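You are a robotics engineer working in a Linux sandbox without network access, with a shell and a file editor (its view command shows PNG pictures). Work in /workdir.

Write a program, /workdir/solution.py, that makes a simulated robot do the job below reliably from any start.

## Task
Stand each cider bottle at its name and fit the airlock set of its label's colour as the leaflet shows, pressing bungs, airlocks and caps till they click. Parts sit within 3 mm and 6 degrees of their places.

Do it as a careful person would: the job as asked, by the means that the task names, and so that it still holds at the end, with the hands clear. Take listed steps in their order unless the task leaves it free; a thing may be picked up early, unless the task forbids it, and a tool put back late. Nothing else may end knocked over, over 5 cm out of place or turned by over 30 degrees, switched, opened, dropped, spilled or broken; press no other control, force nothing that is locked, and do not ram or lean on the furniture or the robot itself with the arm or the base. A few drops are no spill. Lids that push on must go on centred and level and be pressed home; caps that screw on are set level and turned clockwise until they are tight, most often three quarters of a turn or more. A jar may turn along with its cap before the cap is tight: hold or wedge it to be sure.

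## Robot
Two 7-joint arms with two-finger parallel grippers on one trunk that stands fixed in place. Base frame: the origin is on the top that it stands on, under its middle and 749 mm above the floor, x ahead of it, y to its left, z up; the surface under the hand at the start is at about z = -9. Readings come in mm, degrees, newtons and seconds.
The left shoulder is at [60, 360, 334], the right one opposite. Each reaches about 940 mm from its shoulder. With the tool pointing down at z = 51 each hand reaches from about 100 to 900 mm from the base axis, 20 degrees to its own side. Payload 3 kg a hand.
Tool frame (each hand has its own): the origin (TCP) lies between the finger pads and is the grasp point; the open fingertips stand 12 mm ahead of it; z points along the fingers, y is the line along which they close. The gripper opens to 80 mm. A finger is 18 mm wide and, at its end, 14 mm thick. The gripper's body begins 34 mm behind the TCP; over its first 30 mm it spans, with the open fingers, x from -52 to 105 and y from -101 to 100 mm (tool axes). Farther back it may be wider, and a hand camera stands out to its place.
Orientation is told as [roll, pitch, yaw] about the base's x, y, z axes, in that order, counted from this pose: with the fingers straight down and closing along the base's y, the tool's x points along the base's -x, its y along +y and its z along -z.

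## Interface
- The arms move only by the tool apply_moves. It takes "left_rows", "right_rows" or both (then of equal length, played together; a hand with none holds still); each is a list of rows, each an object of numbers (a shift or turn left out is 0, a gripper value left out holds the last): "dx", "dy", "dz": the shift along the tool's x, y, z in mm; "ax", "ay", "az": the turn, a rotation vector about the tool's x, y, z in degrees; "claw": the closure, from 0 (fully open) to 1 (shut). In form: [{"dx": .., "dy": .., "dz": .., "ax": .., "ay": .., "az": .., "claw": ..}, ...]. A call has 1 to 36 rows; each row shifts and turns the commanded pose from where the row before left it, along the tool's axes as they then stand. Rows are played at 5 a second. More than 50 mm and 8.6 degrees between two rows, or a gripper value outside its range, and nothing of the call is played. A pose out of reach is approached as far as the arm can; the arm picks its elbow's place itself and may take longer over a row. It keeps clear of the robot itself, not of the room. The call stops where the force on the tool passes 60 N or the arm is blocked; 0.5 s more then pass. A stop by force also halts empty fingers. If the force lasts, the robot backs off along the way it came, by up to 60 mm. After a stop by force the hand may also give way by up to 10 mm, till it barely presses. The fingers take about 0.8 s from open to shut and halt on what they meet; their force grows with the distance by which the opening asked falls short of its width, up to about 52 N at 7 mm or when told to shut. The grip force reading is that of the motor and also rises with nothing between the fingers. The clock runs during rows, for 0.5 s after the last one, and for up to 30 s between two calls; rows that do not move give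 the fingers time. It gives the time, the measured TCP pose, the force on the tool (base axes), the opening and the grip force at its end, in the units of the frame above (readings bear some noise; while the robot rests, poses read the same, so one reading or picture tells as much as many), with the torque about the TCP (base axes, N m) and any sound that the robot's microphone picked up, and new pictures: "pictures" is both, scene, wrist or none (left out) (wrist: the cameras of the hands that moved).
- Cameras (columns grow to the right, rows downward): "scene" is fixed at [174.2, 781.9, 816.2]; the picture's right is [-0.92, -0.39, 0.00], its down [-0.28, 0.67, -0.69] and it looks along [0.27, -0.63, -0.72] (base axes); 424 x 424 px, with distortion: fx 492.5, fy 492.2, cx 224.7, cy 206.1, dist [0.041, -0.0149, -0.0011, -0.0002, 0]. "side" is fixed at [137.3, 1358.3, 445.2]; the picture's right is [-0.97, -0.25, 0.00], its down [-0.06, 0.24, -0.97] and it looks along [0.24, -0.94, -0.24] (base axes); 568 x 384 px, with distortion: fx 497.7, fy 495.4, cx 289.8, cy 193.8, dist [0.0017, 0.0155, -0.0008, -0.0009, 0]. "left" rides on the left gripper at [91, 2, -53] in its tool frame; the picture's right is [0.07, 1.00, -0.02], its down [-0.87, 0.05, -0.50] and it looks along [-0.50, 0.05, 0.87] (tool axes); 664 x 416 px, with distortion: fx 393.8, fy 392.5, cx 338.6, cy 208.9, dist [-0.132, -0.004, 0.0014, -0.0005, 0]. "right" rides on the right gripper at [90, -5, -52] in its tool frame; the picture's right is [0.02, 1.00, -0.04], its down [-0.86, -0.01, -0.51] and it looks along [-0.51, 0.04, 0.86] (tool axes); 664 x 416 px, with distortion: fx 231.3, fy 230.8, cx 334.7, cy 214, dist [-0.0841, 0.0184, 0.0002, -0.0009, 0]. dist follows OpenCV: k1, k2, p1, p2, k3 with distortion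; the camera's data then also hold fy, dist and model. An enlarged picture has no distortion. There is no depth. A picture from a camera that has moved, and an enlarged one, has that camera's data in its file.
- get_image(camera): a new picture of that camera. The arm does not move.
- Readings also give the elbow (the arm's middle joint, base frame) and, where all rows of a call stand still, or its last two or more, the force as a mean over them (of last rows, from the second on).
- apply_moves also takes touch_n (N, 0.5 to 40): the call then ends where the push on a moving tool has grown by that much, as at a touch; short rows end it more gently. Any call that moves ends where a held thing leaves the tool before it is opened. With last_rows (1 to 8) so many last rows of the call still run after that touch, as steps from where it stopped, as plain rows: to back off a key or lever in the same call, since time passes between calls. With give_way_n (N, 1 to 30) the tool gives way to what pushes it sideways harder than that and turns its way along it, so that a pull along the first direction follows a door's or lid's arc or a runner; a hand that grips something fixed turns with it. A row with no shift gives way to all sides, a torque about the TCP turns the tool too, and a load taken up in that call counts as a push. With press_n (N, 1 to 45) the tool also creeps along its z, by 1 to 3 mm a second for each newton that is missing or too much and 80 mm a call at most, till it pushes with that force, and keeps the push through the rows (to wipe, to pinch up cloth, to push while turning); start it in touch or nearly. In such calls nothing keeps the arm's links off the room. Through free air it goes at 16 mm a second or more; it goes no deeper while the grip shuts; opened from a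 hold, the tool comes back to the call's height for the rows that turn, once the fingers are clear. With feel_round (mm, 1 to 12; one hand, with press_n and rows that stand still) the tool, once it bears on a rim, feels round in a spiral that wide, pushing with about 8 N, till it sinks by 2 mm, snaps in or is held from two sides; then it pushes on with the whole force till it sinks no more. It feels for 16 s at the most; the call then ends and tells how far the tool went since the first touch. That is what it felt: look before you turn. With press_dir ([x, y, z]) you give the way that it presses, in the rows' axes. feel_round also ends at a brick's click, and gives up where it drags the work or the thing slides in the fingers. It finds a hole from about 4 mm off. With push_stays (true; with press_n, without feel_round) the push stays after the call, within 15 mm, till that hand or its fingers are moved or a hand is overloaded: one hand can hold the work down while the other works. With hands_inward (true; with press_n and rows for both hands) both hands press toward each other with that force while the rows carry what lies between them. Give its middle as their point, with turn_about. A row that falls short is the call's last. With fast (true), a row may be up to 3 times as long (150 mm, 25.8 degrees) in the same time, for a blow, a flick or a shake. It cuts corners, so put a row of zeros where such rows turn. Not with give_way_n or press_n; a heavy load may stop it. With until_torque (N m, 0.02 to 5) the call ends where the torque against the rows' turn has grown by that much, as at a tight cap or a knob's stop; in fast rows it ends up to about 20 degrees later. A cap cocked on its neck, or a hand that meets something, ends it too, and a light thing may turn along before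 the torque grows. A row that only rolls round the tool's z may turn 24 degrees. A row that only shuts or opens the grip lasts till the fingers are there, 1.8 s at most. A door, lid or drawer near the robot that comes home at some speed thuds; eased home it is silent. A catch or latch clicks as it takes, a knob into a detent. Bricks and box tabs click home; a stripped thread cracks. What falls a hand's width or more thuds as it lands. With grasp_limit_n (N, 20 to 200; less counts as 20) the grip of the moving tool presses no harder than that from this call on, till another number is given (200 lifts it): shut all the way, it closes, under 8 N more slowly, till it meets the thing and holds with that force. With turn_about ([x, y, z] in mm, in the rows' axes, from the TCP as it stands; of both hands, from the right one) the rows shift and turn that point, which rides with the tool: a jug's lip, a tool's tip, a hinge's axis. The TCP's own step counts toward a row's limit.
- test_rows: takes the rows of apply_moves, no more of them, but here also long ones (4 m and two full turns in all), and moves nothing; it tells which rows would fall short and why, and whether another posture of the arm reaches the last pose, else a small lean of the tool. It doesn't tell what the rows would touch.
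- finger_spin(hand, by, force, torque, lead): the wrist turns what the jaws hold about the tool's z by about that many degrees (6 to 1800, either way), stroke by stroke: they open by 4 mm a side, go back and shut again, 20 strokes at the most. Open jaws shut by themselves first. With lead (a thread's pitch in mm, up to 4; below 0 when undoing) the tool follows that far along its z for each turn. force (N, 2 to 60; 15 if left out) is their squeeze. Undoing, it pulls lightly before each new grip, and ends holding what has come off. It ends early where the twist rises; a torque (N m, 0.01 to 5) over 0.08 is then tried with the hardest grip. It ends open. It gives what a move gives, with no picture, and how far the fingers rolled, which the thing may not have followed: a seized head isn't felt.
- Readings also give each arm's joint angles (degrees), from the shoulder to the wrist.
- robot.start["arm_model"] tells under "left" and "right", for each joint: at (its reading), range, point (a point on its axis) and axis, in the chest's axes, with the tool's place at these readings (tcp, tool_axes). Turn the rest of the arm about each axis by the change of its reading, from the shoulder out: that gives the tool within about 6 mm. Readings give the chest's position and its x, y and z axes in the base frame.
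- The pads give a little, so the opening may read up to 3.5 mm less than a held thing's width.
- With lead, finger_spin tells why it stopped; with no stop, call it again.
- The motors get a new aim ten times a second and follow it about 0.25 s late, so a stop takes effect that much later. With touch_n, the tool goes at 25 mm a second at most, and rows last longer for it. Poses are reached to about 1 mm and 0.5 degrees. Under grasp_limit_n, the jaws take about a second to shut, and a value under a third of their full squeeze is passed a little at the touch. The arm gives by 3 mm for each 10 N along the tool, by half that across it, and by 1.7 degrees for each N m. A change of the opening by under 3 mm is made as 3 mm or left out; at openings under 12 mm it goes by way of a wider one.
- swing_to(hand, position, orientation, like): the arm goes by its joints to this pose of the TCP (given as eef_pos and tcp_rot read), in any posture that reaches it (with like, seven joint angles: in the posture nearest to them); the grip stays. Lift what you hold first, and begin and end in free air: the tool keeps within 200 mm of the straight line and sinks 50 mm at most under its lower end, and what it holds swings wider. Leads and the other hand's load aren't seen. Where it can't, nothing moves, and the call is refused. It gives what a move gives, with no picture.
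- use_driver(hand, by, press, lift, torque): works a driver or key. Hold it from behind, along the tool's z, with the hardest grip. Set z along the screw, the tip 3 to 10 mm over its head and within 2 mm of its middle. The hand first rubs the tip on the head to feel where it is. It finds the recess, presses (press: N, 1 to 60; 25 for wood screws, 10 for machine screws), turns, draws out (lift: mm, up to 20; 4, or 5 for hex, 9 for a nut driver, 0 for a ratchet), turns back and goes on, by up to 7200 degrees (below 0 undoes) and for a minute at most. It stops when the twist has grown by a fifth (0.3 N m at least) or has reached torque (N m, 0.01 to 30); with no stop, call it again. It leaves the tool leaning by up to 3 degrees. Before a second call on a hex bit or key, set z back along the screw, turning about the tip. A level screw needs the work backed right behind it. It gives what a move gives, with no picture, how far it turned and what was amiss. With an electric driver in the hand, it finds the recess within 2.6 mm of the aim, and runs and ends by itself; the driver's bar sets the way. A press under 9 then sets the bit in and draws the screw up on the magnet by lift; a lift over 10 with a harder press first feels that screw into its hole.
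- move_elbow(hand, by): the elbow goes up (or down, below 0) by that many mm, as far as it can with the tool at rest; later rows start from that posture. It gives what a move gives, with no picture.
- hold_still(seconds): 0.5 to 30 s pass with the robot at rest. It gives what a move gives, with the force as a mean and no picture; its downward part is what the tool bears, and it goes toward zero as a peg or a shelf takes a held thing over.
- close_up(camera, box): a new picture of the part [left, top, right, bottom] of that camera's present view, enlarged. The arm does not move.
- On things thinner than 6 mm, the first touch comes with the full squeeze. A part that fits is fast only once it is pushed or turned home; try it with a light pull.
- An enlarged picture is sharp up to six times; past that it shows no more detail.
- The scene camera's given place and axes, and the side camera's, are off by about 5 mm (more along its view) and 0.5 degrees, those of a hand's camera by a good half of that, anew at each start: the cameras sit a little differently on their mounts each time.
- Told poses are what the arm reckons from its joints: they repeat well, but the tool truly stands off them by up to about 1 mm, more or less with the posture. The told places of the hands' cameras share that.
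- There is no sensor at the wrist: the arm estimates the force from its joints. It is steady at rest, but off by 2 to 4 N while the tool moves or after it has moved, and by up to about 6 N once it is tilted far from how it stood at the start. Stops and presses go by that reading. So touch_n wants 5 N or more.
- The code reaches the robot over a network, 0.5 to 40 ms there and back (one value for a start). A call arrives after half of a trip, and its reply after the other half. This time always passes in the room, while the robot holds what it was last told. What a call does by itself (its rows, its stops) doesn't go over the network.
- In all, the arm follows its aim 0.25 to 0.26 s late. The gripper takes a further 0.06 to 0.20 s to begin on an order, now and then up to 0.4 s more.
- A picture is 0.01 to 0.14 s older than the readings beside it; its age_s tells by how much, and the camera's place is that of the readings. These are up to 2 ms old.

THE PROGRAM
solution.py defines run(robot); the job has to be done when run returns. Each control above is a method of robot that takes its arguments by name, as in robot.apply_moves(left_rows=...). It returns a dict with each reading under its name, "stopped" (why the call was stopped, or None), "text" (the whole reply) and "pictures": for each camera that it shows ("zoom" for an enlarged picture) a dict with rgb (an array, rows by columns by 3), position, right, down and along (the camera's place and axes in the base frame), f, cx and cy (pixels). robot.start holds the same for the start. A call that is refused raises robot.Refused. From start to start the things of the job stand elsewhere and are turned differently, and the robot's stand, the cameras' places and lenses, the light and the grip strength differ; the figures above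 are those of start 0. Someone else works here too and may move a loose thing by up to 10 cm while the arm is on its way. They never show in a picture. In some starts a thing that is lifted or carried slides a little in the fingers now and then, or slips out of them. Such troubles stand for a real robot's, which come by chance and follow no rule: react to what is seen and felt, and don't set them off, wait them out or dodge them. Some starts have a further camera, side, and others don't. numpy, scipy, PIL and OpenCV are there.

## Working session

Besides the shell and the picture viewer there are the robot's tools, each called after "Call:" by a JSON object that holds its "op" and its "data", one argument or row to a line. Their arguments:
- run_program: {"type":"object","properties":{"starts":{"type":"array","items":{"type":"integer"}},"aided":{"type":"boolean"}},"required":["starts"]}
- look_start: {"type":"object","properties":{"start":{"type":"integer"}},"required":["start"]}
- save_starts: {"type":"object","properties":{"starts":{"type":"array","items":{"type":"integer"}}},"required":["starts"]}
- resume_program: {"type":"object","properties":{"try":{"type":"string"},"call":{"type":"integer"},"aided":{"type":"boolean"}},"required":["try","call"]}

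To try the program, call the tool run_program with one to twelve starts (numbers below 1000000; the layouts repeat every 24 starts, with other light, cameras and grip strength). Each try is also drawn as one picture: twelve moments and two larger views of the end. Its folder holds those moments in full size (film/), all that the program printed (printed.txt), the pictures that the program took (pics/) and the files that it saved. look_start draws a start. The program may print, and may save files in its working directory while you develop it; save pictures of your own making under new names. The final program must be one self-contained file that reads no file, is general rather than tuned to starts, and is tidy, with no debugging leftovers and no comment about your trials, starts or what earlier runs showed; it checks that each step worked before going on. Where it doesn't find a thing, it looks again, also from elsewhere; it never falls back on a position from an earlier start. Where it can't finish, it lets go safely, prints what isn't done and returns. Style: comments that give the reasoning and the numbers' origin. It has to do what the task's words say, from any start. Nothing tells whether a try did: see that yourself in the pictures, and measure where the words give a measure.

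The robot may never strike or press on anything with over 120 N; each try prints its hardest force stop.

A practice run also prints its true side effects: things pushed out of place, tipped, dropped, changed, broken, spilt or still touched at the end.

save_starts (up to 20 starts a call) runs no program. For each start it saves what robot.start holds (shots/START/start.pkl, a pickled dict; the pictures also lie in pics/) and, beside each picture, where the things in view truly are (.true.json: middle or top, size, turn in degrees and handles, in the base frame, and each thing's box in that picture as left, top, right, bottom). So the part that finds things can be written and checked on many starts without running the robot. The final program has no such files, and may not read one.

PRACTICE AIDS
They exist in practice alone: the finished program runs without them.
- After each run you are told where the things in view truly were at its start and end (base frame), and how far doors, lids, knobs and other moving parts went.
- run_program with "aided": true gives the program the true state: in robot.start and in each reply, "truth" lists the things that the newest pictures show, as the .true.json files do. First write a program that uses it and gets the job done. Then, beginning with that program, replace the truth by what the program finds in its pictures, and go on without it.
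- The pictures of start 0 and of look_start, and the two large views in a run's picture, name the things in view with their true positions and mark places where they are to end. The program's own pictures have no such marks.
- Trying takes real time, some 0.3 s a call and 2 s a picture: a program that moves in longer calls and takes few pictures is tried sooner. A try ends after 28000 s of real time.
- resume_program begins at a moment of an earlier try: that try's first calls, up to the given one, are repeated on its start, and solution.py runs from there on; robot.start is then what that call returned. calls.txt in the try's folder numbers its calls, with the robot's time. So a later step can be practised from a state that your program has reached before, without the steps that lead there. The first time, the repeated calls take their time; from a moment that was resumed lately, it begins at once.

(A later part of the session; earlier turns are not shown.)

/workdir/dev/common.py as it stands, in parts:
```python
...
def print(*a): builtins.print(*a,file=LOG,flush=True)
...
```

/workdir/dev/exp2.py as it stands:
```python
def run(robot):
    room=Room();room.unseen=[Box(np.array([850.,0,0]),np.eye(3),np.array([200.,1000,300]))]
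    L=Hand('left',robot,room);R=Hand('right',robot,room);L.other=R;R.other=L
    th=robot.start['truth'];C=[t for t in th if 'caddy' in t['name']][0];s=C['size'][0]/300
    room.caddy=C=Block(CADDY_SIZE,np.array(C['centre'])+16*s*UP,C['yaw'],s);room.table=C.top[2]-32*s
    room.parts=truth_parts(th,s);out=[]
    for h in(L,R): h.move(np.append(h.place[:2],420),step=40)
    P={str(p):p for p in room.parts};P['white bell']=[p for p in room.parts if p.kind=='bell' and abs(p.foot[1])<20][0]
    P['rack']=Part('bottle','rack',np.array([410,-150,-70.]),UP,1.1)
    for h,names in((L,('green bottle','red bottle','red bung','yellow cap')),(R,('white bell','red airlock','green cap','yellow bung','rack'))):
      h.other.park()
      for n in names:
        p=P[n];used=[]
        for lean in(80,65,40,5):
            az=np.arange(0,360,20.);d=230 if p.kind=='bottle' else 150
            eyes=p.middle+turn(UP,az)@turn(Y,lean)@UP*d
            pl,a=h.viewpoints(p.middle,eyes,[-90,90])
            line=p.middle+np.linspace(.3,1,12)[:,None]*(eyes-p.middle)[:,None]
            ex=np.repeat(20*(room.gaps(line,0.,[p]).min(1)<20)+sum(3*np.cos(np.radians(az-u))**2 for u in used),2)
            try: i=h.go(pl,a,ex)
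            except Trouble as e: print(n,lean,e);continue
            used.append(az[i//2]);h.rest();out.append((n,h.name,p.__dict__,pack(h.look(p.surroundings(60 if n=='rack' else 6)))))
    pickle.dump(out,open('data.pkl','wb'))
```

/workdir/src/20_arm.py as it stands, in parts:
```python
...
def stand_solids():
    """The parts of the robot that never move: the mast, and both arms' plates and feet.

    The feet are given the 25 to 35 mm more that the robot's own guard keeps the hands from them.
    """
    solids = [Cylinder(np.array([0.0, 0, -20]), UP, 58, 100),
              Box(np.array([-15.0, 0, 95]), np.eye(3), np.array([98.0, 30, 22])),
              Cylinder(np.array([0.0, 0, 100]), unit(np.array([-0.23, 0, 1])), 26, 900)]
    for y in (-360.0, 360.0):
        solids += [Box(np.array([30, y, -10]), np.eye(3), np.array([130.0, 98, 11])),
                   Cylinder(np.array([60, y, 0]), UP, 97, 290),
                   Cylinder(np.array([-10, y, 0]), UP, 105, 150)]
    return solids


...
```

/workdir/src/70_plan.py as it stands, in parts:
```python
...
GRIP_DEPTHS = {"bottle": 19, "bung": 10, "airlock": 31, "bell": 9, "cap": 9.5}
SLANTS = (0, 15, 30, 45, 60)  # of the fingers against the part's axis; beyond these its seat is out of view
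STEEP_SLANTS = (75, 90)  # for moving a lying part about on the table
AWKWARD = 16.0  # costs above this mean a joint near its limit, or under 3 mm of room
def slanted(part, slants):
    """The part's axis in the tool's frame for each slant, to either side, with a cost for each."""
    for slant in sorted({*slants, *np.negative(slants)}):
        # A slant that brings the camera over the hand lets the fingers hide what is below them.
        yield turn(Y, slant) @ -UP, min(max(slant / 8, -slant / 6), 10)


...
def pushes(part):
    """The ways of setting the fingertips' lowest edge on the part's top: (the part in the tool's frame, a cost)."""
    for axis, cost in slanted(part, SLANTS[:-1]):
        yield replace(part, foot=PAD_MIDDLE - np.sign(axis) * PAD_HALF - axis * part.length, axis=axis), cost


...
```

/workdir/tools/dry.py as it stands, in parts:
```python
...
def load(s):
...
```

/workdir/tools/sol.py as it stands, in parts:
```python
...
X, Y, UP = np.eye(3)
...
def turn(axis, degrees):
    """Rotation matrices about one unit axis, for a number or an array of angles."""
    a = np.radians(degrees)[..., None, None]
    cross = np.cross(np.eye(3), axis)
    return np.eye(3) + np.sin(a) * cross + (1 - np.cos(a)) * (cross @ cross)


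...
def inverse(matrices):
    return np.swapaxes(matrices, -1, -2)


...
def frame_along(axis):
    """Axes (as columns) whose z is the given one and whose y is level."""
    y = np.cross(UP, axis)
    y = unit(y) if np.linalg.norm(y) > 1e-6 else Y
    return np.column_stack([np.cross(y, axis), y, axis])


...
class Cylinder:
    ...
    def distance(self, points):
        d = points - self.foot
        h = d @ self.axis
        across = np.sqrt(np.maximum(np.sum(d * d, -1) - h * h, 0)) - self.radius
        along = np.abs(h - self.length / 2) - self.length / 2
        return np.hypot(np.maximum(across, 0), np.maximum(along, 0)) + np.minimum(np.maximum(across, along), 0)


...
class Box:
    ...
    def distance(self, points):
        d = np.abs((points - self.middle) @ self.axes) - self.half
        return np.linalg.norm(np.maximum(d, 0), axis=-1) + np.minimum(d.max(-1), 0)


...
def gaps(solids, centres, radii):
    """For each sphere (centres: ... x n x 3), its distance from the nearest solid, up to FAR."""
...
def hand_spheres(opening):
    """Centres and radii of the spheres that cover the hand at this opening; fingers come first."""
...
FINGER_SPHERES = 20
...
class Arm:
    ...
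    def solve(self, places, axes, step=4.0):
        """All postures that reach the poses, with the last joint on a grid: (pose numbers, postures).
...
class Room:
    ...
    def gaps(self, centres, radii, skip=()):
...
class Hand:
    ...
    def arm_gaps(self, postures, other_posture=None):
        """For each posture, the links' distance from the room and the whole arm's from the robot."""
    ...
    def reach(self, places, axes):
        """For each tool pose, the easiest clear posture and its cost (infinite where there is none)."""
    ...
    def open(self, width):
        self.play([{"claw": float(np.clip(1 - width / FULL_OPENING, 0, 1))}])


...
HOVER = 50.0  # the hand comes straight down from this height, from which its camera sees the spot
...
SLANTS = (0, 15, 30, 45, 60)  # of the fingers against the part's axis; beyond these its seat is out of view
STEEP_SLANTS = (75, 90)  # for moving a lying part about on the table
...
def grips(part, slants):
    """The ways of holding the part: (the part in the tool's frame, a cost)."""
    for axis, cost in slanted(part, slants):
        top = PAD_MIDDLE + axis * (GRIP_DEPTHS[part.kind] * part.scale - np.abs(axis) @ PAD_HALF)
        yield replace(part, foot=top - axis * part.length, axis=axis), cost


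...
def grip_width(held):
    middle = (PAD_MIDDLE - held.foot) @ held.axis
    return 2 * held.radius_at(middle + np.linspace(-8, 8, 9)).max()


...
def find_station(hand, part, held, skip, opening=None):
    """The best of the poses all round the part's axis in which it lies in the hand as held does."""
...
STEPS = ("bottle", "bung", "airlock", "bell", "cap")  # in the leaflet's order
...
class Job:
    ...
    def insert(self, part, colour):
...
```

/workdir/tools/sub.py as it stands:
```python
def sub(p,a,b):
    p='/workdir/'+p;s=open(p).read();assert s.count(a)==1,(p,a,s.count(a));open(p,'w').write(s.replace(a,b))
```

```bash
cd /workdir && cat dev/tr.py; cat > /tmp/w.py <<'EOF'
import sys;sys.path.insert(0,'tools')
from dry import *
for s,name in((2,'red cap'),(19,'green cap'),(23,'green airlock')):
    room,L,R,other=load(s)
    p=[p for p in room.parts if str(p)==name][0]
    print(s,name,p.middle,'caddy',room.caddy.top,room.caddy.yaw, [ (t['name'],np.round(t['centre'])) for t in other if 'centre' in t][:0])
    for q in room.parts:
        if STEPS.index(q.kind)<STEPS.index(p.kind): q.state='missing'
    for held,c in grips(p,SLANTS+STEEP_SLANTS*int(p.lying)):
        opening=grip_width(held)+11
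        axes = frame_along(p.axis) @ turn(UP, np.arange(0, 360, 10.0)) @ frame_along(held.axis).T
        axes = axes[(np.abs(axes[:, 2, 1]) < 0.12) & (axes[:, 2, 2] < 0.05)]
        if not len(axes): continue
        places = p.foot - axes @ held.foot
        centres, radii = hand_spheres(opening)
        spheres = places[:, None] + centres @ inverse(axes)
        gap = np.min([room.gaps(spheres + rise * UP, radii, [p]) for rise in (0, 12, 28, HOVER)], 0)
        gap[:, FINGER_SPHERES:] = np.minimum(gap, spheres[..., 2] - radii - room.table)[:, FINGER_SPHERES:] - 2
        g=gap.min(1);k=g>1;out=f'  {np.degrees(np.arcsin(-held.axis[0])):.0f} n={k.sum()} best {g.max():.0f} sph {gap[g.argmax()].argmin()}'
        if k.any():
            for h in(L,R):
                pose,post=h.arm.solve(places[k]+HOVER*UP,axes[k])
                out+=f' | {h.name} sols {len(pose)} gap {h.arm_gaps(post,h.other.parked).max() if len(pose) else 0:.0f}'
        print(out)
EOF
python3 /tmp/w.py
```

```text
def run(robot):
    J=Job(robot);L,R=J.hands;room=J.room;room.table=-9
    for h in J.hands: h.move(np.append(h.place[:2], 420), step=40);h.open(48)
    L.park();R.park();room.unseen=[]
    rng=np.random.default_rng(0);out=[]
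    for h in(L,R):
        n=0
        while n<120:
            sp=np.array([rng.uniform(20,220),rng.uniform(-560,560),rng.choice([-9,-9,130])])
            part=Part('cap','red',sp,UP,1.0);held,_=list(grips(part,SLANTS))[rng.integers(9)]
            axes=turn(UP,rng.uniform(0,360))@frame_along(held.axis).T;place=part.foot-axes@held.foot
            c,r=hand_spheres(48);S=place+c@axes.T;g=room.gaps(S,r)
            if not 1<g.min()<39: continue
            post,cost=h.reach(place[None],axes[None])
            if cost[0]>12: continue
            rv=to_rotvec(h.axes.T@axes)
            rep=robot.test_rows(**{h.name+'_rows':[dict(zip(ROW_KEYS,np.append(h.axes.T@(place-h.place),rv).tolist()))]})
            if n==0: print({k:v for k,v in rep.items() if k!='pictures'})
            out.append((h.name,place,axes,post[0],g.min(),rep['text']));n+=1
    pickle.dump(out,open('/workdir/data/tr.pkl','wb'))
2 red cap [  91. -228.    5.] caddy [196.   151.    29.57] -174.0 []
  -60 n=0 best -9 sph 53
  -45 n=0 best 0 sph 57
  -30 n=0 best -15 sph 57
  -15 n=0 best -27 sph 57
  -0 n=0 best -20 sph 53
  15 n=0 best -3 sph 53
  30 n=0 best -0 sph 57
  45 n=0 best -30 sph 57
  60 n=0 best -59 sph 57
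19 green cap [ 117. -242.    0.] caddy [222.   122.    24.79] 76.0 []
  -60 n=0 best -8 sph 53
  -45 n=0 best -5 sph 57
  -30 n=0 best -16 sph 33
  -15 n=0 best -28 sph 57
  -0 n=0 best -24 sph 56
  15 n=0 best -8 sph 55
  30 n=0 best 0 sph 57
  45 n=0 best -30 sph 57
  60 n=0 best -59 sph 57
23 green airlock [ 278. -403.    7.] caddy [319.   135.    21.63] -99.0 []
  -90 n=1 best 31 sph 52 | left sols 0 gap 0 | right sols 2 gap 40
  -75 n=1 best 5 sph 60 | left sols 0 gap 0 | right sols 0 gap 0
  -60 n=0 best -17 sph 60
  -45 n=0 best -32 sph 60
  -30 n=0 best -58 sph 57
  -15 n=0 best -84 sph 57
  -0 n=0 best -41 sph 53
  15 n=0 best -29 sph 46
  30 n=0 best -25 sph 46
  45 n=0 best -16 sph 46
  60 n=0 best -4 sph 46
  75 n=1 best 12 sph 46 | left sols 0 gap 0 | right sols 0 gap 0
  90 n=1 best 31 sph 46 | left sols 0 gap 0 | right sols 2 gap 40
```

```bash
cd /workdir && cat > /tmp/w.py <<'EOF'
import sys;sys.path.insert(0,'tools')
from dat import *
D=pickle.load(open('data/tr.pkl','rb'))
c,r=hand_spheres(48)
G={'fing':range(20),'edge':range(20,46),'body':range(46,53),'block':range(53,57),'cam':(57,58),'fl':(59,),'lug':(60,61)}
rows=[]
for name,place,axes,post,g,text in D:
    S=place+c@axes.T
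    d=np.min([np.hypot(S[:,0]-60,S[:,1]-y) for y in(-360,360)],0)-r
    d2=np.min([Cylinder(np.array([-10,y,0.]),UP,0,150).distance(S) for y in(-360,360)],0)-r
    rows.append(('no clear' in text,[d[list(v)].min() for v in G.values()],d2.min(),place,name))
print(list(G))
for bad in(False,True):
    R=[x for x in rows if x[0]==bad and x[2]>110]
    R.sort(key=lambda x:min(x[1])*(-1 if bad else 1))
    print('bad' if bad else 'ok',len(R))
    for x in R[:14]: print('  ',np.round(x[1]).astype(int),int(x[2]),x[3].round(),x[4])
EOF
python3 /tmp/w.py
```

```text
['fing', 'edge', 'body', 'block', 'cam', 'fl', 'lug']
ok 194
   [147  93  86 167 183 149 161] 137 [ 216. -488.    8.] right
   [121 148 153 187  93 184 136] 161 [196. 338.   8.] left
   [143  94  95 181 170 161 158] 117 [ 28. 549.   8.] left
   [124 151 156 190  96 187 140] 150 [ 157. -257.    8.] left
   [118 143 148 187  98 184 139] 168 [201. 343.   8.] left
   [151 100  99 182 181 169 169] 154 [167. 532.   8.] left
   [165 146 136 211 101 147 108] 166 [188. 213.   6.] right
   [160 152 148 213 101 168 121] 143 [  94. -542.    7.] right
   [160 108 103 188 201 164 110] 149 [189. 527.   7.] left
   [153 103 103 190 181 170 168] 126 [  38. -159.    8.] right
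   [157 106 103 179 213 165 202] 133 [ 142. -170.    7.] right
   [150 109 105 196 141 147 108] 114 [  42. -554.    6.] right
   [158 107 105 182 198 179 199] 122 [141. 555.   7.] left
   [105 138 146 135 203 192 217] 173 [172. 292.   7.] right
bad 32
   [317 288 274 281 280 275 302] 274 [ 55.  -7. 146.] left
   [153 120 106 131 209 122 189] 132 [ 75. 166.   7.] right
   [172 124 103 186 151 131 138] 110 [ 44. 135.   8.] right
   [100 127 132 107 199 161 179] 149 [128. 268. 147.] right
   [121 100 109 176 127 173 137] 169 [195. 275.   8.] left
   [144  99 104 185 165 176 164] 134 [  47. -170.    8.] left
   [127  98 107 144 211 174 214] 168 [200. 270.   8.] left
   [154 102  96 187 176 150 164] 128 [120. 163.   7.] right
   [148  97  95 169 206 157 196] 140 [ 192. -214.    7.] right
   [141  95 100 177 167 178 127] 147 [114. 178.   7.] left
   [176 164 152 220  95 152 106] 160 [206. 223.   6.] left
   [175 177 173 226  93 176 121] 115 [ 94. 173.   7.] right
   [155 100  93 174 184 161 167] 159 [ 217. -220.    7.] right
   [143 132 129 196  92 152 108] 118 [141. 210.   7.] right
```

```bash
cd /workdir && cat > /tmp/w.py <<'EOF'
import sys;sys.path.insert(0,'tools')
from dry import *
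room,L,R,other=load(23)
p=[p for p in room.parts if str(p)=='green airlock'][0]
for q in room.parts:
    if np.linalg.norm(q.middle-p.middle)<170: print(q,q.middle,q.axis)
print(R.arm.low,R.arm.high)
for held,c in grips(p,(90,)):
    axes = frame_along(p.axis) @ turn(UP, np.arange(0, 360, 10.0)) @ frame_along(held.axis).T
    axes = axes[(np.abs(axes[:, 2, 1]) < 0.12) & (axes[:, 2, 2] < 0.05)]
    places = p.foot - axes @ held.foot
    print(R.arm.solve(places+HOVER*UP,axes)[1], R.reach(places+HOVER*UP,axes), find_station(R,p,held,[p]).cost)
EOF
python3 /tmp/w.py
```

```text
green airlock [ 278. -403.    7.] [-0.85 -0.53  0.  ]
yellow cap [ 243. -315.   -4.] [0. 0. 1.]
[-164.  -99. -164.    6. -164.  -33. -209.] [164.  99. 164. 174. 164. 179. 119.]
[[ -53.67   12.5    56.63  166.28  122.71  -12.4  -153.  ]
 [  24.41   12.52  -57.    166.37 -122.34  -12.43   59.  ]] (array([[  24.41,   12.52,  -57.  ,  166.37, -122.34,  -12.43,   59.  ]]), array([inf])) inf
[[  24.46   12.53  -57.02  166.37 -122.31  -12.45 -121.  ]
 [ -53.65   12.51   56.62  166.26  122.72  -12.41   27.  ]] (array([[  24.46,   12.53,  -57.02,  166.37, -122.31,  -12.45, -121.  ]]), array([inf])) inf
```

```bash
cd /workdir && cat > /tmp/e.py <<'EOF'
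import sys;sys.path.insert(0,'tools')
from sub import sub
sub('src/70_plan.py','SLANTS = (0, 15, 30, 45, 60)','SLANTS = (0, 12, 20, 27, 35, 43, 49, 55, 62)')
sub('src/70_plan.py','STEEP_SLANTS = (75, 90)','STEEP_SLANTS = (75, 90, 105, 120, 135)')
sub('src/70_plan.py','slanted(part, SLANTS[:-1])','slanted(part, (0, 15, 30, 45))')
sub('src/20_arm.py','UP, 97, 290)','UP, 92, 290)')
sub('src/20_arm.py','UP, 105, 150)','UP, 100, 150)')
sub('src/20_arm.py','the 25 to 35 mm more','the 20 to 30 mm more')
EOF
python3 /tmp/e.py; python3 tools/build.py dev/common.py dev/log.py && (python3 tools/dry.py 0 1 2 3 5 6 7 8 9 10 11 12 > /tmp/d1.txt & python3 tools/dry.py 13 14 15 16 17 18 19 20 21 22 23 > /tmp/d2.txt; wait; cat /tmp/d1.txt /tmp/d2.txt | sed -E 's/ [lr][0-9]\/-?[0-9]+\b( |$)/ . /g; s/ [lr][0-9]\/-?[0-9]+\b( |$)/ . /g')
```

```text
0 8s . . . . . . . . r15/-62 . . . . . . 
1 8s . . . . . . l10/62 r10/62 . . . . . . . 
2 9s . . . . . . l10/62 r14/-60* l13/62 . . . . . . 
3 6s . . . . . . . . . . . . . . . 
5 9s . . . . l10/27 . . r10/43 l12/-90* . . . . . . 
6 9s . . . . . l10/-43 . . r16/49 . . . . . l10/-35
7 8s . . . . . . r11/75* l10/62 . . . . . . . 
8 7s . . . . . . . . . . . . . . . 
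9 7s . . . . . . l10/62 . . . . . . . . 
10 8s . . . . . . . . . . . . . . . 
11 8s . . . . . . . r13/62 . . . . . . l10/27
12 7s . . . l10/-49 r14/-49 . . r14/62 r10/49 . . . . . . 
13 9s . . . . . . r13/-60* . . . . . . . . 
14 7s . . . . . . . . . . . . . . . 
15 7s . . . . . . l14/-62 . l10/62 . . . . . . 
16 7s . . . . . . . . . . . . . . . 
17 8s . . . . . . . . . . l12/-55 . . . . 
18 9s . . . . r13/-43 . r11/62 r10/75* . . . . . . . 
19 7s . . . l13/-55 . . . . . . . . . . . 
20 9s . . . . . . l1/-0*N l11/-90* . . . . . . . 
21 8s . . . . . . l11/90* . . . . . . r10/-27 . 
22 8s . . . . . l13/-55 r12/-60* . . . . . . . . 
23 10s . . . . . . r13/75* r14/-45* . . . . . . . 
```

Call:
{"op": "run_program", "data": {
  "starts": [0,1,2,5,6,7,9,12,19,23],
  "aided": true
}}

```text
start 0: the program ran to its end; ended at 745 s after 526 calls; force stops 0; side effects: none; picture: runs/020_start0/film.png
truly, at the start (base frame, mm): bottle caddy middle [336.0, 257.0, 7.0], turned -106.0 degrees; apple cider bottle middle [408.0, 469.0, 65.0], turned 79.0 degrees; airlock bell middle [467.0, 183.0, 8.0], turned 66.0 degrees; pear cider bottle middle [507.0, 369.0, 65.0], turned 163.0 degrees; airlock bell middle [315.0, -4.0, 8.0], turned 6.0 degrees; cherry cider bottle middle [513.0, 473.0, 65.0], turned 155.0 degrees; airlock bell middle [462.0, -268.0, 8.0], turned 161.0 degrees; green bung middle [341.0, 48.0, 4.0], turned 72.0 degrees; green airlock middle [336.0, -245.0, 7.0], turned -36.0 degrees; green airlock cap middle [160.0, -167.0, -3.0], turned 158.0 degrees; yellow bung middle [161.0, 100.0, 4.0], turned 27.0 degrees; yellow airlock middle [479.0, -20.0, 7.0], turned -22.0 degrees; yellow airlock cap middle [261.0, 60.0, -3.0], turned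 117.0 degrees; red bung middle [394.0, 45.0, 4.0], turned -124.0 degrees; red airlock middle [494.0, -166.0, 7.0], turned 88.0 degrees; red airlock cap middle [334.0, -314.0, -3.0], turned -109.0 degrees
truly, at the end (base frame, mm): bottle caddy middle [336.0, 258.0, 7.0], turned -106.0 degrees; apple cider bottle middle [364.0, 353.0, 73.0], turned 50.0 degrees; airlock bell middle [308.0, 161.0, 189.0], turned -110.0 degrees; pear cider bottle middle [338.0, 258.0, 73.0], turned -177.0 degrees; airlock bell middle [366.0, 354.0, 189.0], turned -65.0 degrees; cherry cider bottle middle [310.0, 163.0, 73.0], turned 39.0 degrees; airlock bell middle [462.0, -268.0, 8.0], turned 161.0 degrees; green bung middle [364.0, 353.0, 147.0], turned 72.0 degrees; green airlock middle [364.0, 353.0, 180.0], turned 11.0 degrees; green airlock cap middle [364.0, 353.0, 218.0], turned 168.0 degrees; yellow bung middle [338.0, 258.0, 147.0], turned -165.0 degrees; yellow airlock middle [479.0, -20.0, 7.0], turned -22.0 degrees; yellow airlock cap middle [261.0, 60.0, -3.0], turned 117.0 degrees; red bung middle [310.0, 163.0, 147.0], turned 134.0 degrees; red airlock middle [310.0, 163.0, 180.0], turned -8.0 degrees; red airlock cap middle [310.0, 163.0, 218.0], turned 122.0 degrees

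start 1: the program ran to its end; ended at 519 s after 375 calls; force stops 0; side effects: none; picture: runs/020_start1/film.png
truly, at the start (base frame, mm): bottle caddy middle [232.0, 139.0, 15.0], turned -96.0 degrees; apple cider bottle middle [328.0, 431.0, 73.0], turned -54.0 degrees; airlock bell middle [495.0, 67.0, 16.0], turned 104.0 degrees; pear cider bottle middle [526.0, 333.0, 73.0], turned -71.0 degrees; airlock bell middle [178.0, -122.0, 16.0], turned -101.0 degrees; cherry cider bottle middle [254.0, 475.0, 73.0], turned 75.0 degrees; airlock bell middle [219.0, -225.0, 16.0], turned -117.0 degrees; green bung middle [347.0, -98.0, 12.0], turned -111.0 degrees; green airlock middle [473.0, -321.0, 15.0], turned -158.0 degrees; green airlock cap middle [342.0, -220.0, 5.0], turned -68.0 degrees; yellow bung middle [340.0, 93.0, 12.0], turned 158.0 degrees; yellow airlock middle [483.0, -132.0, 15.0], turned 70.0 degrees; yellow airlock cap middle [286.0, -367.0, 5.0], turned -120.0 degrees; red bung middle [454.0, 16.0, 12.0], turned -130.0 degrees; red airlock middle [519.0, -238.0, 15.0], turned -45.0 degrees; red airlock cap middle [138.0, -215.0, 5.0], turned -146.0 degrees
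truly, at the end (base frame, mm): bottle caddy middle [232.0, 139.0, 15.0], turned -96.0 degrees; apple cider bottle middle [242.0, 236.0, 80.0], turned 16.0 degrees; airlock bell middle [495.0, 67.0, 16.0], turned 104.0 degrees; pear cider bottle middle [232.0, 139.0, 80.0], turned 68.0 degrees; airlock bell middle [221.0, 40.0, 195.0], turned 147.0 degrees; cherry cider bottle middle [222.0, 42.0, 80.0], turned -14.0 degrees; airlock bell middle [219.0, -225.0, 16.0], turned -117.0 degrees; green bung middle [242.0, 236.0, 153.0], turned -161.0 degrees; green airlock middle [473.0, -321.0, 15.0], turned -158.0 degrees; green airlock cap middle [342.0, -220.0, 5.0], turned -68.0 degrees; yellow bung middle [232.0, 139.0, 153.0], turned 160.0 degrees; yellow airlock middle [483.0, -132.0, 15.0], turned 70.0 degrees; yellow airlock cap middle [286.0, -367.0, 5.0], turned -120.0 degrees; red bung middle [222.0, 42.0, 153.0], turned -14.0 degrees; red airlock middle [222.0, 42.0, 186.0], turned 40.0 degrees; red airlock cap middle [222.0, 42.0, 224.0], turned 83.0 degrees

start 2: the program ran to its end; ended at 875 s after 667 calls; force stops 0; side effects: none; picture: runs/020_start2/film.png
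truly, at the start (base frame, mm): bottle caddy middle [196.0, 151.0, 14.0], turned -174.0 degrees; apple cider bottle middle [227.0, 301.0, 72.0], turned 97.0 degrees; airlock bell middle [550.0, 267.0, 15.0], turned -164.0 degrees; pear cider bottle middle [350.0, 423.0, 72.0], turned -104.0 degrees; airlock bell middle [389.0, 35.0, 15.0], turned -81.0 degrees; cherry cider bottle middle [400.0, 211.0, 72.0], turned -99.0 degrees; airlock bell middle [567.0, -93.0, 15.0], turned -81.0 degrees; green bung middle [364.0, -121.0, 11.0], turned -56.0 degrees; green airlock middle [325.0, -430.0, 15.0], turned 24.0 degrees; green airlock cap middle [300.0, -200.0, 5.0], turned 103.0 degrees; yellow bung middle [242.0, -127.0, 11.0], turned 115.0 degrees; yellow airlock middle [443.0, -67.0, 15.0], turned -22.0 degrees; yellow airlock cap middle [236.0, -309.0, 5.0], turned -95.0 degrees; red bung middle [221.0, -197.0, 11.0], turned -107.0 degrees; red airlock middle [370.0, -235.0, 15.0], turned 36.0 degrees; red airlock cap middle [91.0, -228.0, 5.0], turned -160.0 degrees
truly, at the end (base frame, mm): bottle caddy middle [197.0, 153.0, 14.0], turned -174.0 degrees; apple cider bottle middle [295.0, 163.0, 80.0], turned 97.0 degrees; airlock bell middle [197.0, 153.0, 194.0], turned -84.0 degrees; pear cider bottle middle [197.0, 154.0, 80.0], turned -44.0 degrees; airlock bell middle [101.0, 145.0, 194.0], turned -71.0 degrees; cherry cider bottle middle [101.0, 144.0, 80.0], turned -138.0 degrees; airlock bell middle [294.0, 162.0, 194.0], turned 78.0 degrees; green bung middle [295.0, 163.0, 152.0], turned 23.0 degrees; green airlock middle [295.0, 163.0, 184.0], turned -5.0 degrees; green airlock cap middle [295.0, 163.0, 222.0], turned 113.0 degrees; yellow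 bung middle [197.0, 154.0, 152.0], turned 51.0 degrees; yellow airlock middle [197.0, 154.0, 184.0], turned -41.0 degrees; yellow airlock cap middle [197.0, 154.0, 222.0], turned -175.0 degrees; red bung middle [101.0, 144.0, 152.0], turned -51.0 degrees; red airlock middle [101.0, 144.0, 184.0], turned 25.0 degrees; red airlock cap middle [101.0, 144.0, 222.0], turned 90.0 degrees

start 5: the program ran to its end; ended at 821 s after 647 calls; force stops 1, the hardest at 61 N; side effects: none; picture: runs/020_start5/film.png
truly, at the start (base frame, mm): bottle caddy middle [254.0, 175.0, 8.0], turned -7.0 degrees; apple cider bottle middle [355.0, 469.0, 66.0], turned -44.0 degrees; airlock bell middle [381.0, -121.0, 9.0], turned -6.0 degrees; pear cider bottle middle [236.0, 421.0, 66.0], turned -27.0 degrees; airlock bell middle [469.0, 40.0, 9.0], turned -84.0 degrees; cherry cider bottle middle [438.0, 365.0, 66.0], turned 164.0 degrees; airlock bell middle [408.0, -166.0, 9.0], turned -78.0 degrees; green bung middle [170.0, -238.0, 5.0], turned 2.0 degrees; green airlock middle [480.0, -379.0, 9.0], turned -155.0 degrees; green airlock cap middle [249.0, -221.0, -2.0], turned 44.0 degrees; yellow bung middle [268.0, 0.0, 5.0], turned -176.0 degrees; yellow airlock middle [543.0, -90.0, 41.0], turned -163.0 degrees; yellow airlock cap middle [357.0, -433.0, -2.0], turned -126.0 degrees; red bung middle [415.0, 275.0, 5.0], turned -50.0 degrees; red airlock middle [374.0, -261.0, 9.0], turned -93.0 degrees; red airlock cap middle [66.0, -220.0, -2.0], turned 124.0 degrees
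truly, at the end (base frame, mm): bottle caddy middle [255.0, 177.0, 8.0], turned -7.0 degrees; apple cider bottle middle [159.0, 188.0, 73.0], turned -43.0 degrees; airlock bell middle [256.0, 179.0, 188.0], turned 34.0 degrees; pear cider bottle middle [255.0, 178.0, 73.0], turned 35.0 degrees; airlock bell middle [354.0, 167.0, 188.0], turned -111.0 degrees; cherry cider bottle middle [353.0, 167.0, 73.0], turned -74.0 degrees; airlock bell middle [160.0, 189.0, 188.0], turned -117.0 degrees; green bung middle [159.0, 188.0, 146.0], turned -96.0 degrees; green airlock middle [159.0, 188.0, 178.0], turned -144.0 degrees; green airlock cap middle [159.0, 188.0, 216.0], turned -6.0 degrees; yellow bung middle [255.0, 178.0, 146.0], turned -88.0 degrees; yellow airlock middle [255.0, 178.0, 178.0], turned -44.0 degrees; yellow airlock cap middle [255.0, 178.0, 216.0], turned -137.0 degrees; red bung middle [353.0, 167.0, 146.0], turned -92.0 degrees; red airlock middle [353.0, 167.0, 178.0], turned 1.0 degrees; red airlock cap middle [353.0, 167.0, 216.0], turned 64.0 degrees

start 6: the program ran to its end; ended at 868 s after 642 calls; force stops 0; side effects: none; picture: runs/020_start6/film.png
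truly, at the start (base frame, mm): bottle caddy middle [184.0, 136.0, 15.0], turned 96.0 degrees; apple cider bottle middle [209.0, 395.0, 70.0], turned 66.0 degrees; airlock bell middle [437.0, -75.0, 16.0], turned 71.0 degrees; pear cider bottle middle [456.0, 431.0, 70.0], turned 0.0 degrees; airlock bell middle [408.0, -22.0, 16.0], turned 124.0 degrees; cherry cider bottle middle [489.0, 512.0, 70.0], turned -133.0 degrees; airlock bell middle [341.0, -369.0, 16.0], turned 112.0 degrees; green bung middle [282.0, -101.0, 12.0], turned 145.0 degrees; green airlock middle [363.0, -305.0, 47.0], turned 16.0 degrees; green airlock cap middle [88.0, -138.0, 5.0], turned 106.0 degrees; yellow bung middle [152.0, -191.0, 12.0], turned -81.0 degrees; yellow airlock middle [555.0, -91.0, 15.0], turned 22.0 degrees; yellow airlock cap middle [198.0, -275.0, 5.0], turned 68.0 degrees; red bung middle [330.0, 63.0, 12.0], turned 51.0 degrees; red airlock middle [487.0, -210.0, 15.0], turned 80.0 degrees; red airlock cap middle [355.0, -85.0, 5.0], turned 164.0 degrees
truly, at the end (base frame, mm): bottle caddy middle [184.0, 136.0, 15.0], turned 96.0 degrees; apple cider bottle middle [199.0, 430.0, 29.0], turned 15.0 degrees; airlock bell middle [175.0, 230.0, 187.0], turned 41.0 degrees; pear cider bottle middle [183.0, 137.0, 78.0], turned -80.0 degrees; airlock bell middle [183.0, 139.0, 187.0], turned 143.0 degrees; cherry cider bottle middle [173.0, 230.0, 78.0], turned 136.0 degrees; airlock bell middle [341.0, -369.0, 16.0], turned 112.0 degrees; green bung middle [282.0, -101.0, 12.0], turned 145.0 degrees; green airlock middle [363.0, -305.0, 47.0], turned 16.0 degrees; green airlock cap middle [88.0, -138.0, 5.0], turned 106.0 degrees; yellow bung middle [183.0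, 137.0, 147.0], turned -141.0 degrees; yellow airlock middle [183.0, 137.0, 178.0], turned -55.0 degrees; yellow airlock cap middle [183.0, 137.0, 215.0], turned 0.0 degrees; red bung middle [173.0, 230.0, 147.0], turned 32.0 degrees; red airlock middle [173.0, 230.0, 178.0], turned -40.0 degrees; red airlock cap middle [173.0, 230.0, 215.0], turned 84.0 degrees

start 7: the program ran to its end; ended at 705 s after 506 calls; force stops 0; side effects: none; picture: runs/020_start7/film.png
truly, at the start (base frame, mm): bottle caddy middle [394.0, 66.0, 9.0], turned -4.0 degrees; apple cider bottle middle [347.0, 509.0, 63.0], turned -34.0 degrees; airlock bell middle [316.0, -18.0, 10.0], turned 98.0 degrees; pear cider bottle middle [420.0, 384.0, 63.0], turned 37.0 degrees; airlock bell middle [409.0, -13.0, 10.0], turned 18.0 degrees; cherry cider bottle middle [149.0, 261.0, 63.0], turned 4.0 degrees; airlock bell middle [148.0, 68.0, 10.0], turned -132.0 degrees; green bung middle [442.0, 256.0, 6.0], turned 98.0 degrees; green airlock middle [375.0, -331.0, 9.0], turned -46.0 degrees; green airlock cap middle [163.0, -256.0, -1.0], turned -173.0 degrees; yellow bung middle [240.0, -122.0, 6.0], turned 90.0 degrees; yellow airlock middle [358.0, -77.0, 9.0], turned -82.0 degrees; yellow airlock cap middle [294.0, -240.0, -1.0], turned 21.0 degrees; red bung middle [122.0, -25.0, 6.0], turned -43.0 degrees; red airlock middle [507.0, -108.0, 9.0], turned 95.0 degrees; red airlock cap middle [102.0, -195.0, -1.0], turned -170.0 degrees
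truly, at the end (base frame, mm): bottle caddy middle [394.0, 66.0, 9.0], turned -4.0 degrees; apple cider bottle middle [303.0, 73.0, 71.0], turned -114.0 degrees; airlock bell middle [394.0, 67.0, 179.0], turned 169.0 degrees; pear cider bottle middle [395.0, 65.0, 71.0], turned 97.0 degrees; airlock bell middle [303.0, 73.0, 179.0], turned 98.0 degrees; cherry cider bottle middle [488.0, 59.0, 71.0], turned 4.0 degrees; airlock bell middle [487.0, 60.0, 179.0], turned 32.0 degrees; green bung middle [303.0, 73.0, 140.0], turned 98.0 degrees; green airlock middle [303.0, 73.0, 170.0], turned 41.0 degrees; green airlock cap middle [303.0, 73.0, 206.0], turned 97.0 degrees; yellow bung middle [395.0, 65.0, 140.0], turned 162.0 degrees; yellow airlock middle [395.0, 65.0, 170.0], turned 100.0 degrees; yellow airlock cap middle [395.0, 65.0, 206.0], turned -119.0 degrees; red bung middle [488.0, 59.0, 140.0], turned -31.0 degrees; red airlock middle [488.0, 59.0, 170.0], turned -40.0 degrees; red airlock cap middle [488.0, 59.0, 206.0], turned 150.0 degrees

start 9: the program ran to its end; ended at 848 s after 621 calls; force stops 0; side effects: none; picture: runs/020_start9/film.png
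truly, at the start (base frame, mm): bottle caddy middle [319.0, 71.0, 9.0], turned -94.0 degrees; apple cider bottle middle [264.0, 334.0, 65.0], turned 162.0 degrees; airlock bell middle [343.0, 318.0, 10.0], turned 118.0 degrees; pear cider bottle middle [469.0, 236.0, 65.0], turned -153.0 degrees; airlock bell middle [400.0, -38.0, 10.0], turned 59.0 degrees; cherry cider bottle middle [360.0, 468.0, 65.0], turned -48.0 degrees; airlock bell middle [456.0, -254.0, 10.0], turned 156.0 degrees; green bung middle [156.0, -31.0, 6.0], turned -99.0 degrees; green airlock middle [434.0, -377.0, 10.0], turned 143.0 degrees; green airlock cap middle [287.0, -229.0, -1.0], turned -149.0 degrees; yellow bung middle [246.0, -153.0, 6.0], turned -95.0 degrees; yellow airlock middle [538.0, -172.0, 10.0], turned 29.0 degrees; yellow airlock cap middle [208.0, -235.0, -1.0], turned -124.0 degrees; red bung middle [450.0, 165.0, 6.0], turned 31.0 degrees; red airlock middle [363.0, -212.0, 42.0], turned -71.0 degrees; red airlock cap middle [34.0, -209.0, -1.0], turned -86.0 degrees
truly, at the end (base frame, mm): bottle caddy middle [319.0, 71.0, 9.0], turned -94.0 degrees; apple cider bottle middle [326.0, 166.0, 73.0], turned -148.0 degrees; airlock bell middle [321.0, 71.0, 185.0], turned 88.0 degrees; pear cider bottle middle [321.0, 70.0, 73.0], turned 87.0 degrees; airlock bell middle [311.0, -22.0, 185.0], turned 59.0 degrees; cherry cider bottle middle [312.0, -23.0, 73.0], turned -107.0 degrees; airlock bell middle [327.0, 167.0, 185.0], turned -164.0 degrees; green bung middle [326.0, 166.0, 144.0], turned 150.0 degrees; green airlock middle [326.0, 166.0, 176.0], turned 13.0 degrees; green airlock cap middle [326.0, 166.0, 213.0], turned -119.0 degrees; yellow bung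 middle [321.0, 70.0, 144.0], turned -98.0 degrees; yellow airlock middle [321.0, 70.0, 176.0], turned -20.0 degrees; yellow airlock cap middle [321.0, 70.0, 213.0], turned 168.0 degrees; red bung middle [312.0, -23.0, 144.0], turned 56.0 degrees; red airlock middle [312.0, -23.0, 176.0], turned -100.0 degrees; red airlock cap middle [312.0, -23.0, 213.0], turned 174.0 degrees

start 12: the program ran to its end; ended at 616 s after 455 calls; force stops 0; side effects: none; picture: runs/020_start12/film.png
truly, at the start (base frame, mm): bottle caddy middle [212.0, -101.0, 12.0], turned -3.0 degrees; apple cider bottle middle [183.0, 233.0, 68.0], turned 38.0 degrees; airlock bell middle [280.0, -249.0, 13.0], turned -35.0 degrees; pear cider bottle middle [448.0, 11.0, 68.0], turned 107.0 degrees; airlock bell middle [424.0, -73.0, 13.0], turned 146.0 degrees; cherry cider bottle middle [193.0, 81.0, 68.0], turned 32.0 degrees; airlock bell middle [352.0, -289.0, 13.0], turned -26.0 degrees; green bung middle [48.0, -498.0, 9.0], turned -51.0 degrees; green airlock middle [371.0, -614.0, 13.0], turned -61.0 degrees; green airlock cap middle [361.0, -396.0, 3.0], turned -83.0 degrees; yellow bung middle [215.0, -402.0, 9.0], turned 130.0 degrees; yellow airlock middle [492.0, -398.0, 44.0], turned 1.0 degrees; yellow airlock cap middle [284.0, -626.0, 3.0], turned 103.0 degrees; red bung middle [363.0, -489.0, 9.0], turned 27.0 degrees; red airlock middle [463.0, -467.0, 13.0], turned 21.0 degrees; red airlock cap middle [60.0, -606.0, 3.0], turned -129.0 degrees
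truly, at the end (base frame, mm): bottle caddy middle [212.0, -101.0, 12.0], turned -3.0 degrees; apple cider bottle middle [118.0, -96.0, 76.0], turned 109.0 degrees; airlock bell middle [213.0, -100.0, 186.0], turned 90.0 degrees; pear cider bottle middle [212.0, -102.0, 76.0], turned 137.0 degrees; airlock bell middle [424.0, -73.0, 13.0], turned 146.0 degrees; cherry cider bottle middle [307.0, -105.0, 76.0], turned 162.0 degrees; airlock bell middle [119.0, -96.0, 186.0], turned 5.0 degrees; green bung middle [118.0, -96.0, 146.0], turned 141.0 degrees; green airlock middle [118.0, -96.0, 177.0], turned 90.0 degrees; green airlock cap middle [118.0, -96.0, 214.0], turned 116.0 degrees; yellow bung middle [212.0, -102.0, 146.0], turned 53.0 degrees; yellow airlock middle [212.0, -102.0, 177.0], turned 111.0 degrees; yellow airlock cap middle [212.0, -102.0, 214.0], turned -147.0 degrees; red bung middle [307.0, -105.0, 146.0], turned 89.0 degrees; red airlock middle [463.0, -467.0, 13.0], turned 21.0 degrees; red airlock cap middle [60.0, -606.0, 3.0], turned -129.0 degrees

start 19: the program ran to its end; ended at 689 s after 503 calls; force stops 0; side effects: none; picture: runs/020_start19/film.png
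truly, at the start (base frame, mm): bottle caddy middle [222.0, 122.0, 9.0], turned 76.0 degrees; apple cider bottle middle [246.0, 387.0, 68.0], turned -155.0 degrees; airlock bell middle [123.0, -174.0, 10.0], turned 176.0 degrees; pear cider bottle middle [401.0, 306.0, 68.0], turned 170.0 degrees; airlock bell middle [436.0, 363.0, 10.0], turned 67.0 degrees; cherry cider bottle middle [302.0, 504.0, 68.0], turned -136.0 degrees; airlock bell middle [486.0, 418.0, 10.0], turned 144.0 degrees; green bung middle [318.0, 125.0, 7.0], turned -86.0 degrees; green airlock middle [344.0, -221.0, 10.0], turned -170.0 degrees; green airlock cap middle [117.0, -242.0, 0.0], turned 64.0 degrees; yellow bung middle [109.0, -38.0, 7.0], turned 74.0 degrees; yellow airlock middle [479.0, -17.0, 43.0], turned 135.0 degrees; yellow airlock cap middle [210.0, -186.0, 0.0], turned 137.0 degrees; red bung middle [257.0, -83.0, 7.0], turned -25.0 degrees; red airlock middle [371.0, -53.0, 10.0], turned 77.0 degrees; red airlock cap middle [388.0, -285.0, 0.0], turned 129.0 degrees
truly, at the end (base frame, mm): bottle caddy middle [223.0, 123.0, 9.0], turned 76.0 degrees; apple cider bottle middle [199.0, 27.0, 76.0], turned -95.0 degrees; airlock bell middle [246.0, 221.0, 191.0], turned 97.0 degrees; pear cider bottle middle [222.0, 123.0, 75.0], turned 70.0 degrees; airlock bell middle [198.0, 26.0, 191.0], turned -1.0 degrees; cherry cider bottle middle [246.0, 220.0, 75.0], turned 164.0 degrees; airlock bell middle [223.0, 121.0, 191.0], turned 93.0 degrees; green bung middle [199.0, 27.0, 149.0], turned -35.0 degrees; green airlock middle [199.0, 27.0, 181.0], turned -41.0 degrees; green airlock cap middle [199.0, 27.0, 220.0], turned -36.0 degrees; yellow bung middle [222.0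, 123.0, 149.0], turned 124.0 degrees; yellow airlock middle [222.0, 123.0, 181.0], turned -155.0 degrees; yellow airlock cap middle [222.0, 123.0, 220.0], turned 107.0 degrees; red bung middle [246.0, 220.0, 149.0], turned -3.0 degrees; red airlock middle [246.0, 220.0, 181.0], turned -1.0 degrees; red airlock cap middle [246.0, 220.0, 220.0], turned 89.0 degrees

start 23: the program ran to its end; ended at 795 s after 583 calls; force stops 1, the hardest at 78 N; side effects: none; picture: runs/020_start23/film.png
truly, at the start (base frame, mm): bottle caddy middle [319.0, 135.0, 6.0], turned -99.0 degrees; apple cider bottle middle [317.0, 506.0, 64.0], turned 123.0 degrees; airlock bell middle [335.0, -131.0, 7.0], turned 119.0 degrees; pear cider bottle middle [338.0, 345.0, 64.0], turned -83.0 degrees; airlock bell middle [503.0, 87.0, 7.0], turned -103.0 degrees; cherry cider bottle middle [171.0, 273.0, 64.0], turned 73.0 degrees; airlock bell middle [142.0, 40.0, 7.0], turned 14.0 degrees; green bung middle [103.0, -208.0, 3.0], turned -118.0 degrees; green airlock middle [278.0, -403.0, 7.0], turned 32.0 degrees; green airlock cap middle [328.0, -215.0, -4.0], turned -113.0 degrees; yellow bung middle [499.0, 251.0, 3.0], turned 30.0 degrees; yellow airlock middle [481.0, 26.0, 7.0], turned -51.0 degrees; yellow airlock cap middle [243.0, -315.0, -4.0], turned -109.0 degrees; red bung middle [488.0, -97.0, 3.0], turned -160.0 degrees; red airlock middle [241.0, -118.0, 7.0], turned -83.0 degrees; red airlock cap middle [169.0, -240.0, -4.0], turned -107.0 degrees
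truly, at the end (base frame, mm): bottle caddy middle [320.0, 136.0, 6.0], turned -99.0 degrees; apple cider bottle middle [336.0, 234.0, 72.0], turned 84.0 degrees; airlock bell middle [336.0, 233.0, 186.0], turned 119.0 degrees; pear cider bottle middle [320.0, 137.0, 72.0], turned -42.0 degrees; airlock bell middle [305.0, 41.0, 186.0], turned 79.0 degrees; cherry cider bottle middle [306.0, 40.0, 72.0], turned 102.0 degrees; airlock bell middle [142.0, 40.0, 7.0], turned 14.0 degrees; green bung middle [336.0, 234.0, 144.0], turned -168.0 degrees; green airlock middle [336.0, 234.0, 176.0], turned -10.0 degrees; green airlock cap middle [336.0, 234.0, 215.0], turned -124.0 degrees; yellow bung middle [320.0, 137.0, 144.0], turned 103.0 degrees; yellow airlock middle [547.0, -70.0, 7.0], turned 58.0 degrees; yellow airlock cap middle [243.0, -315.0, -4.0], turned -109.0 degrees; red bung middle [306.0, 40.0, 144.0], turned 157.0 degrees; red airlock middle [306.0, 40.0, 176.0], turned -26.0 degrees; red airlock cap middle [306.0, 40.0, 215.0], turned -167.0 degrees
```

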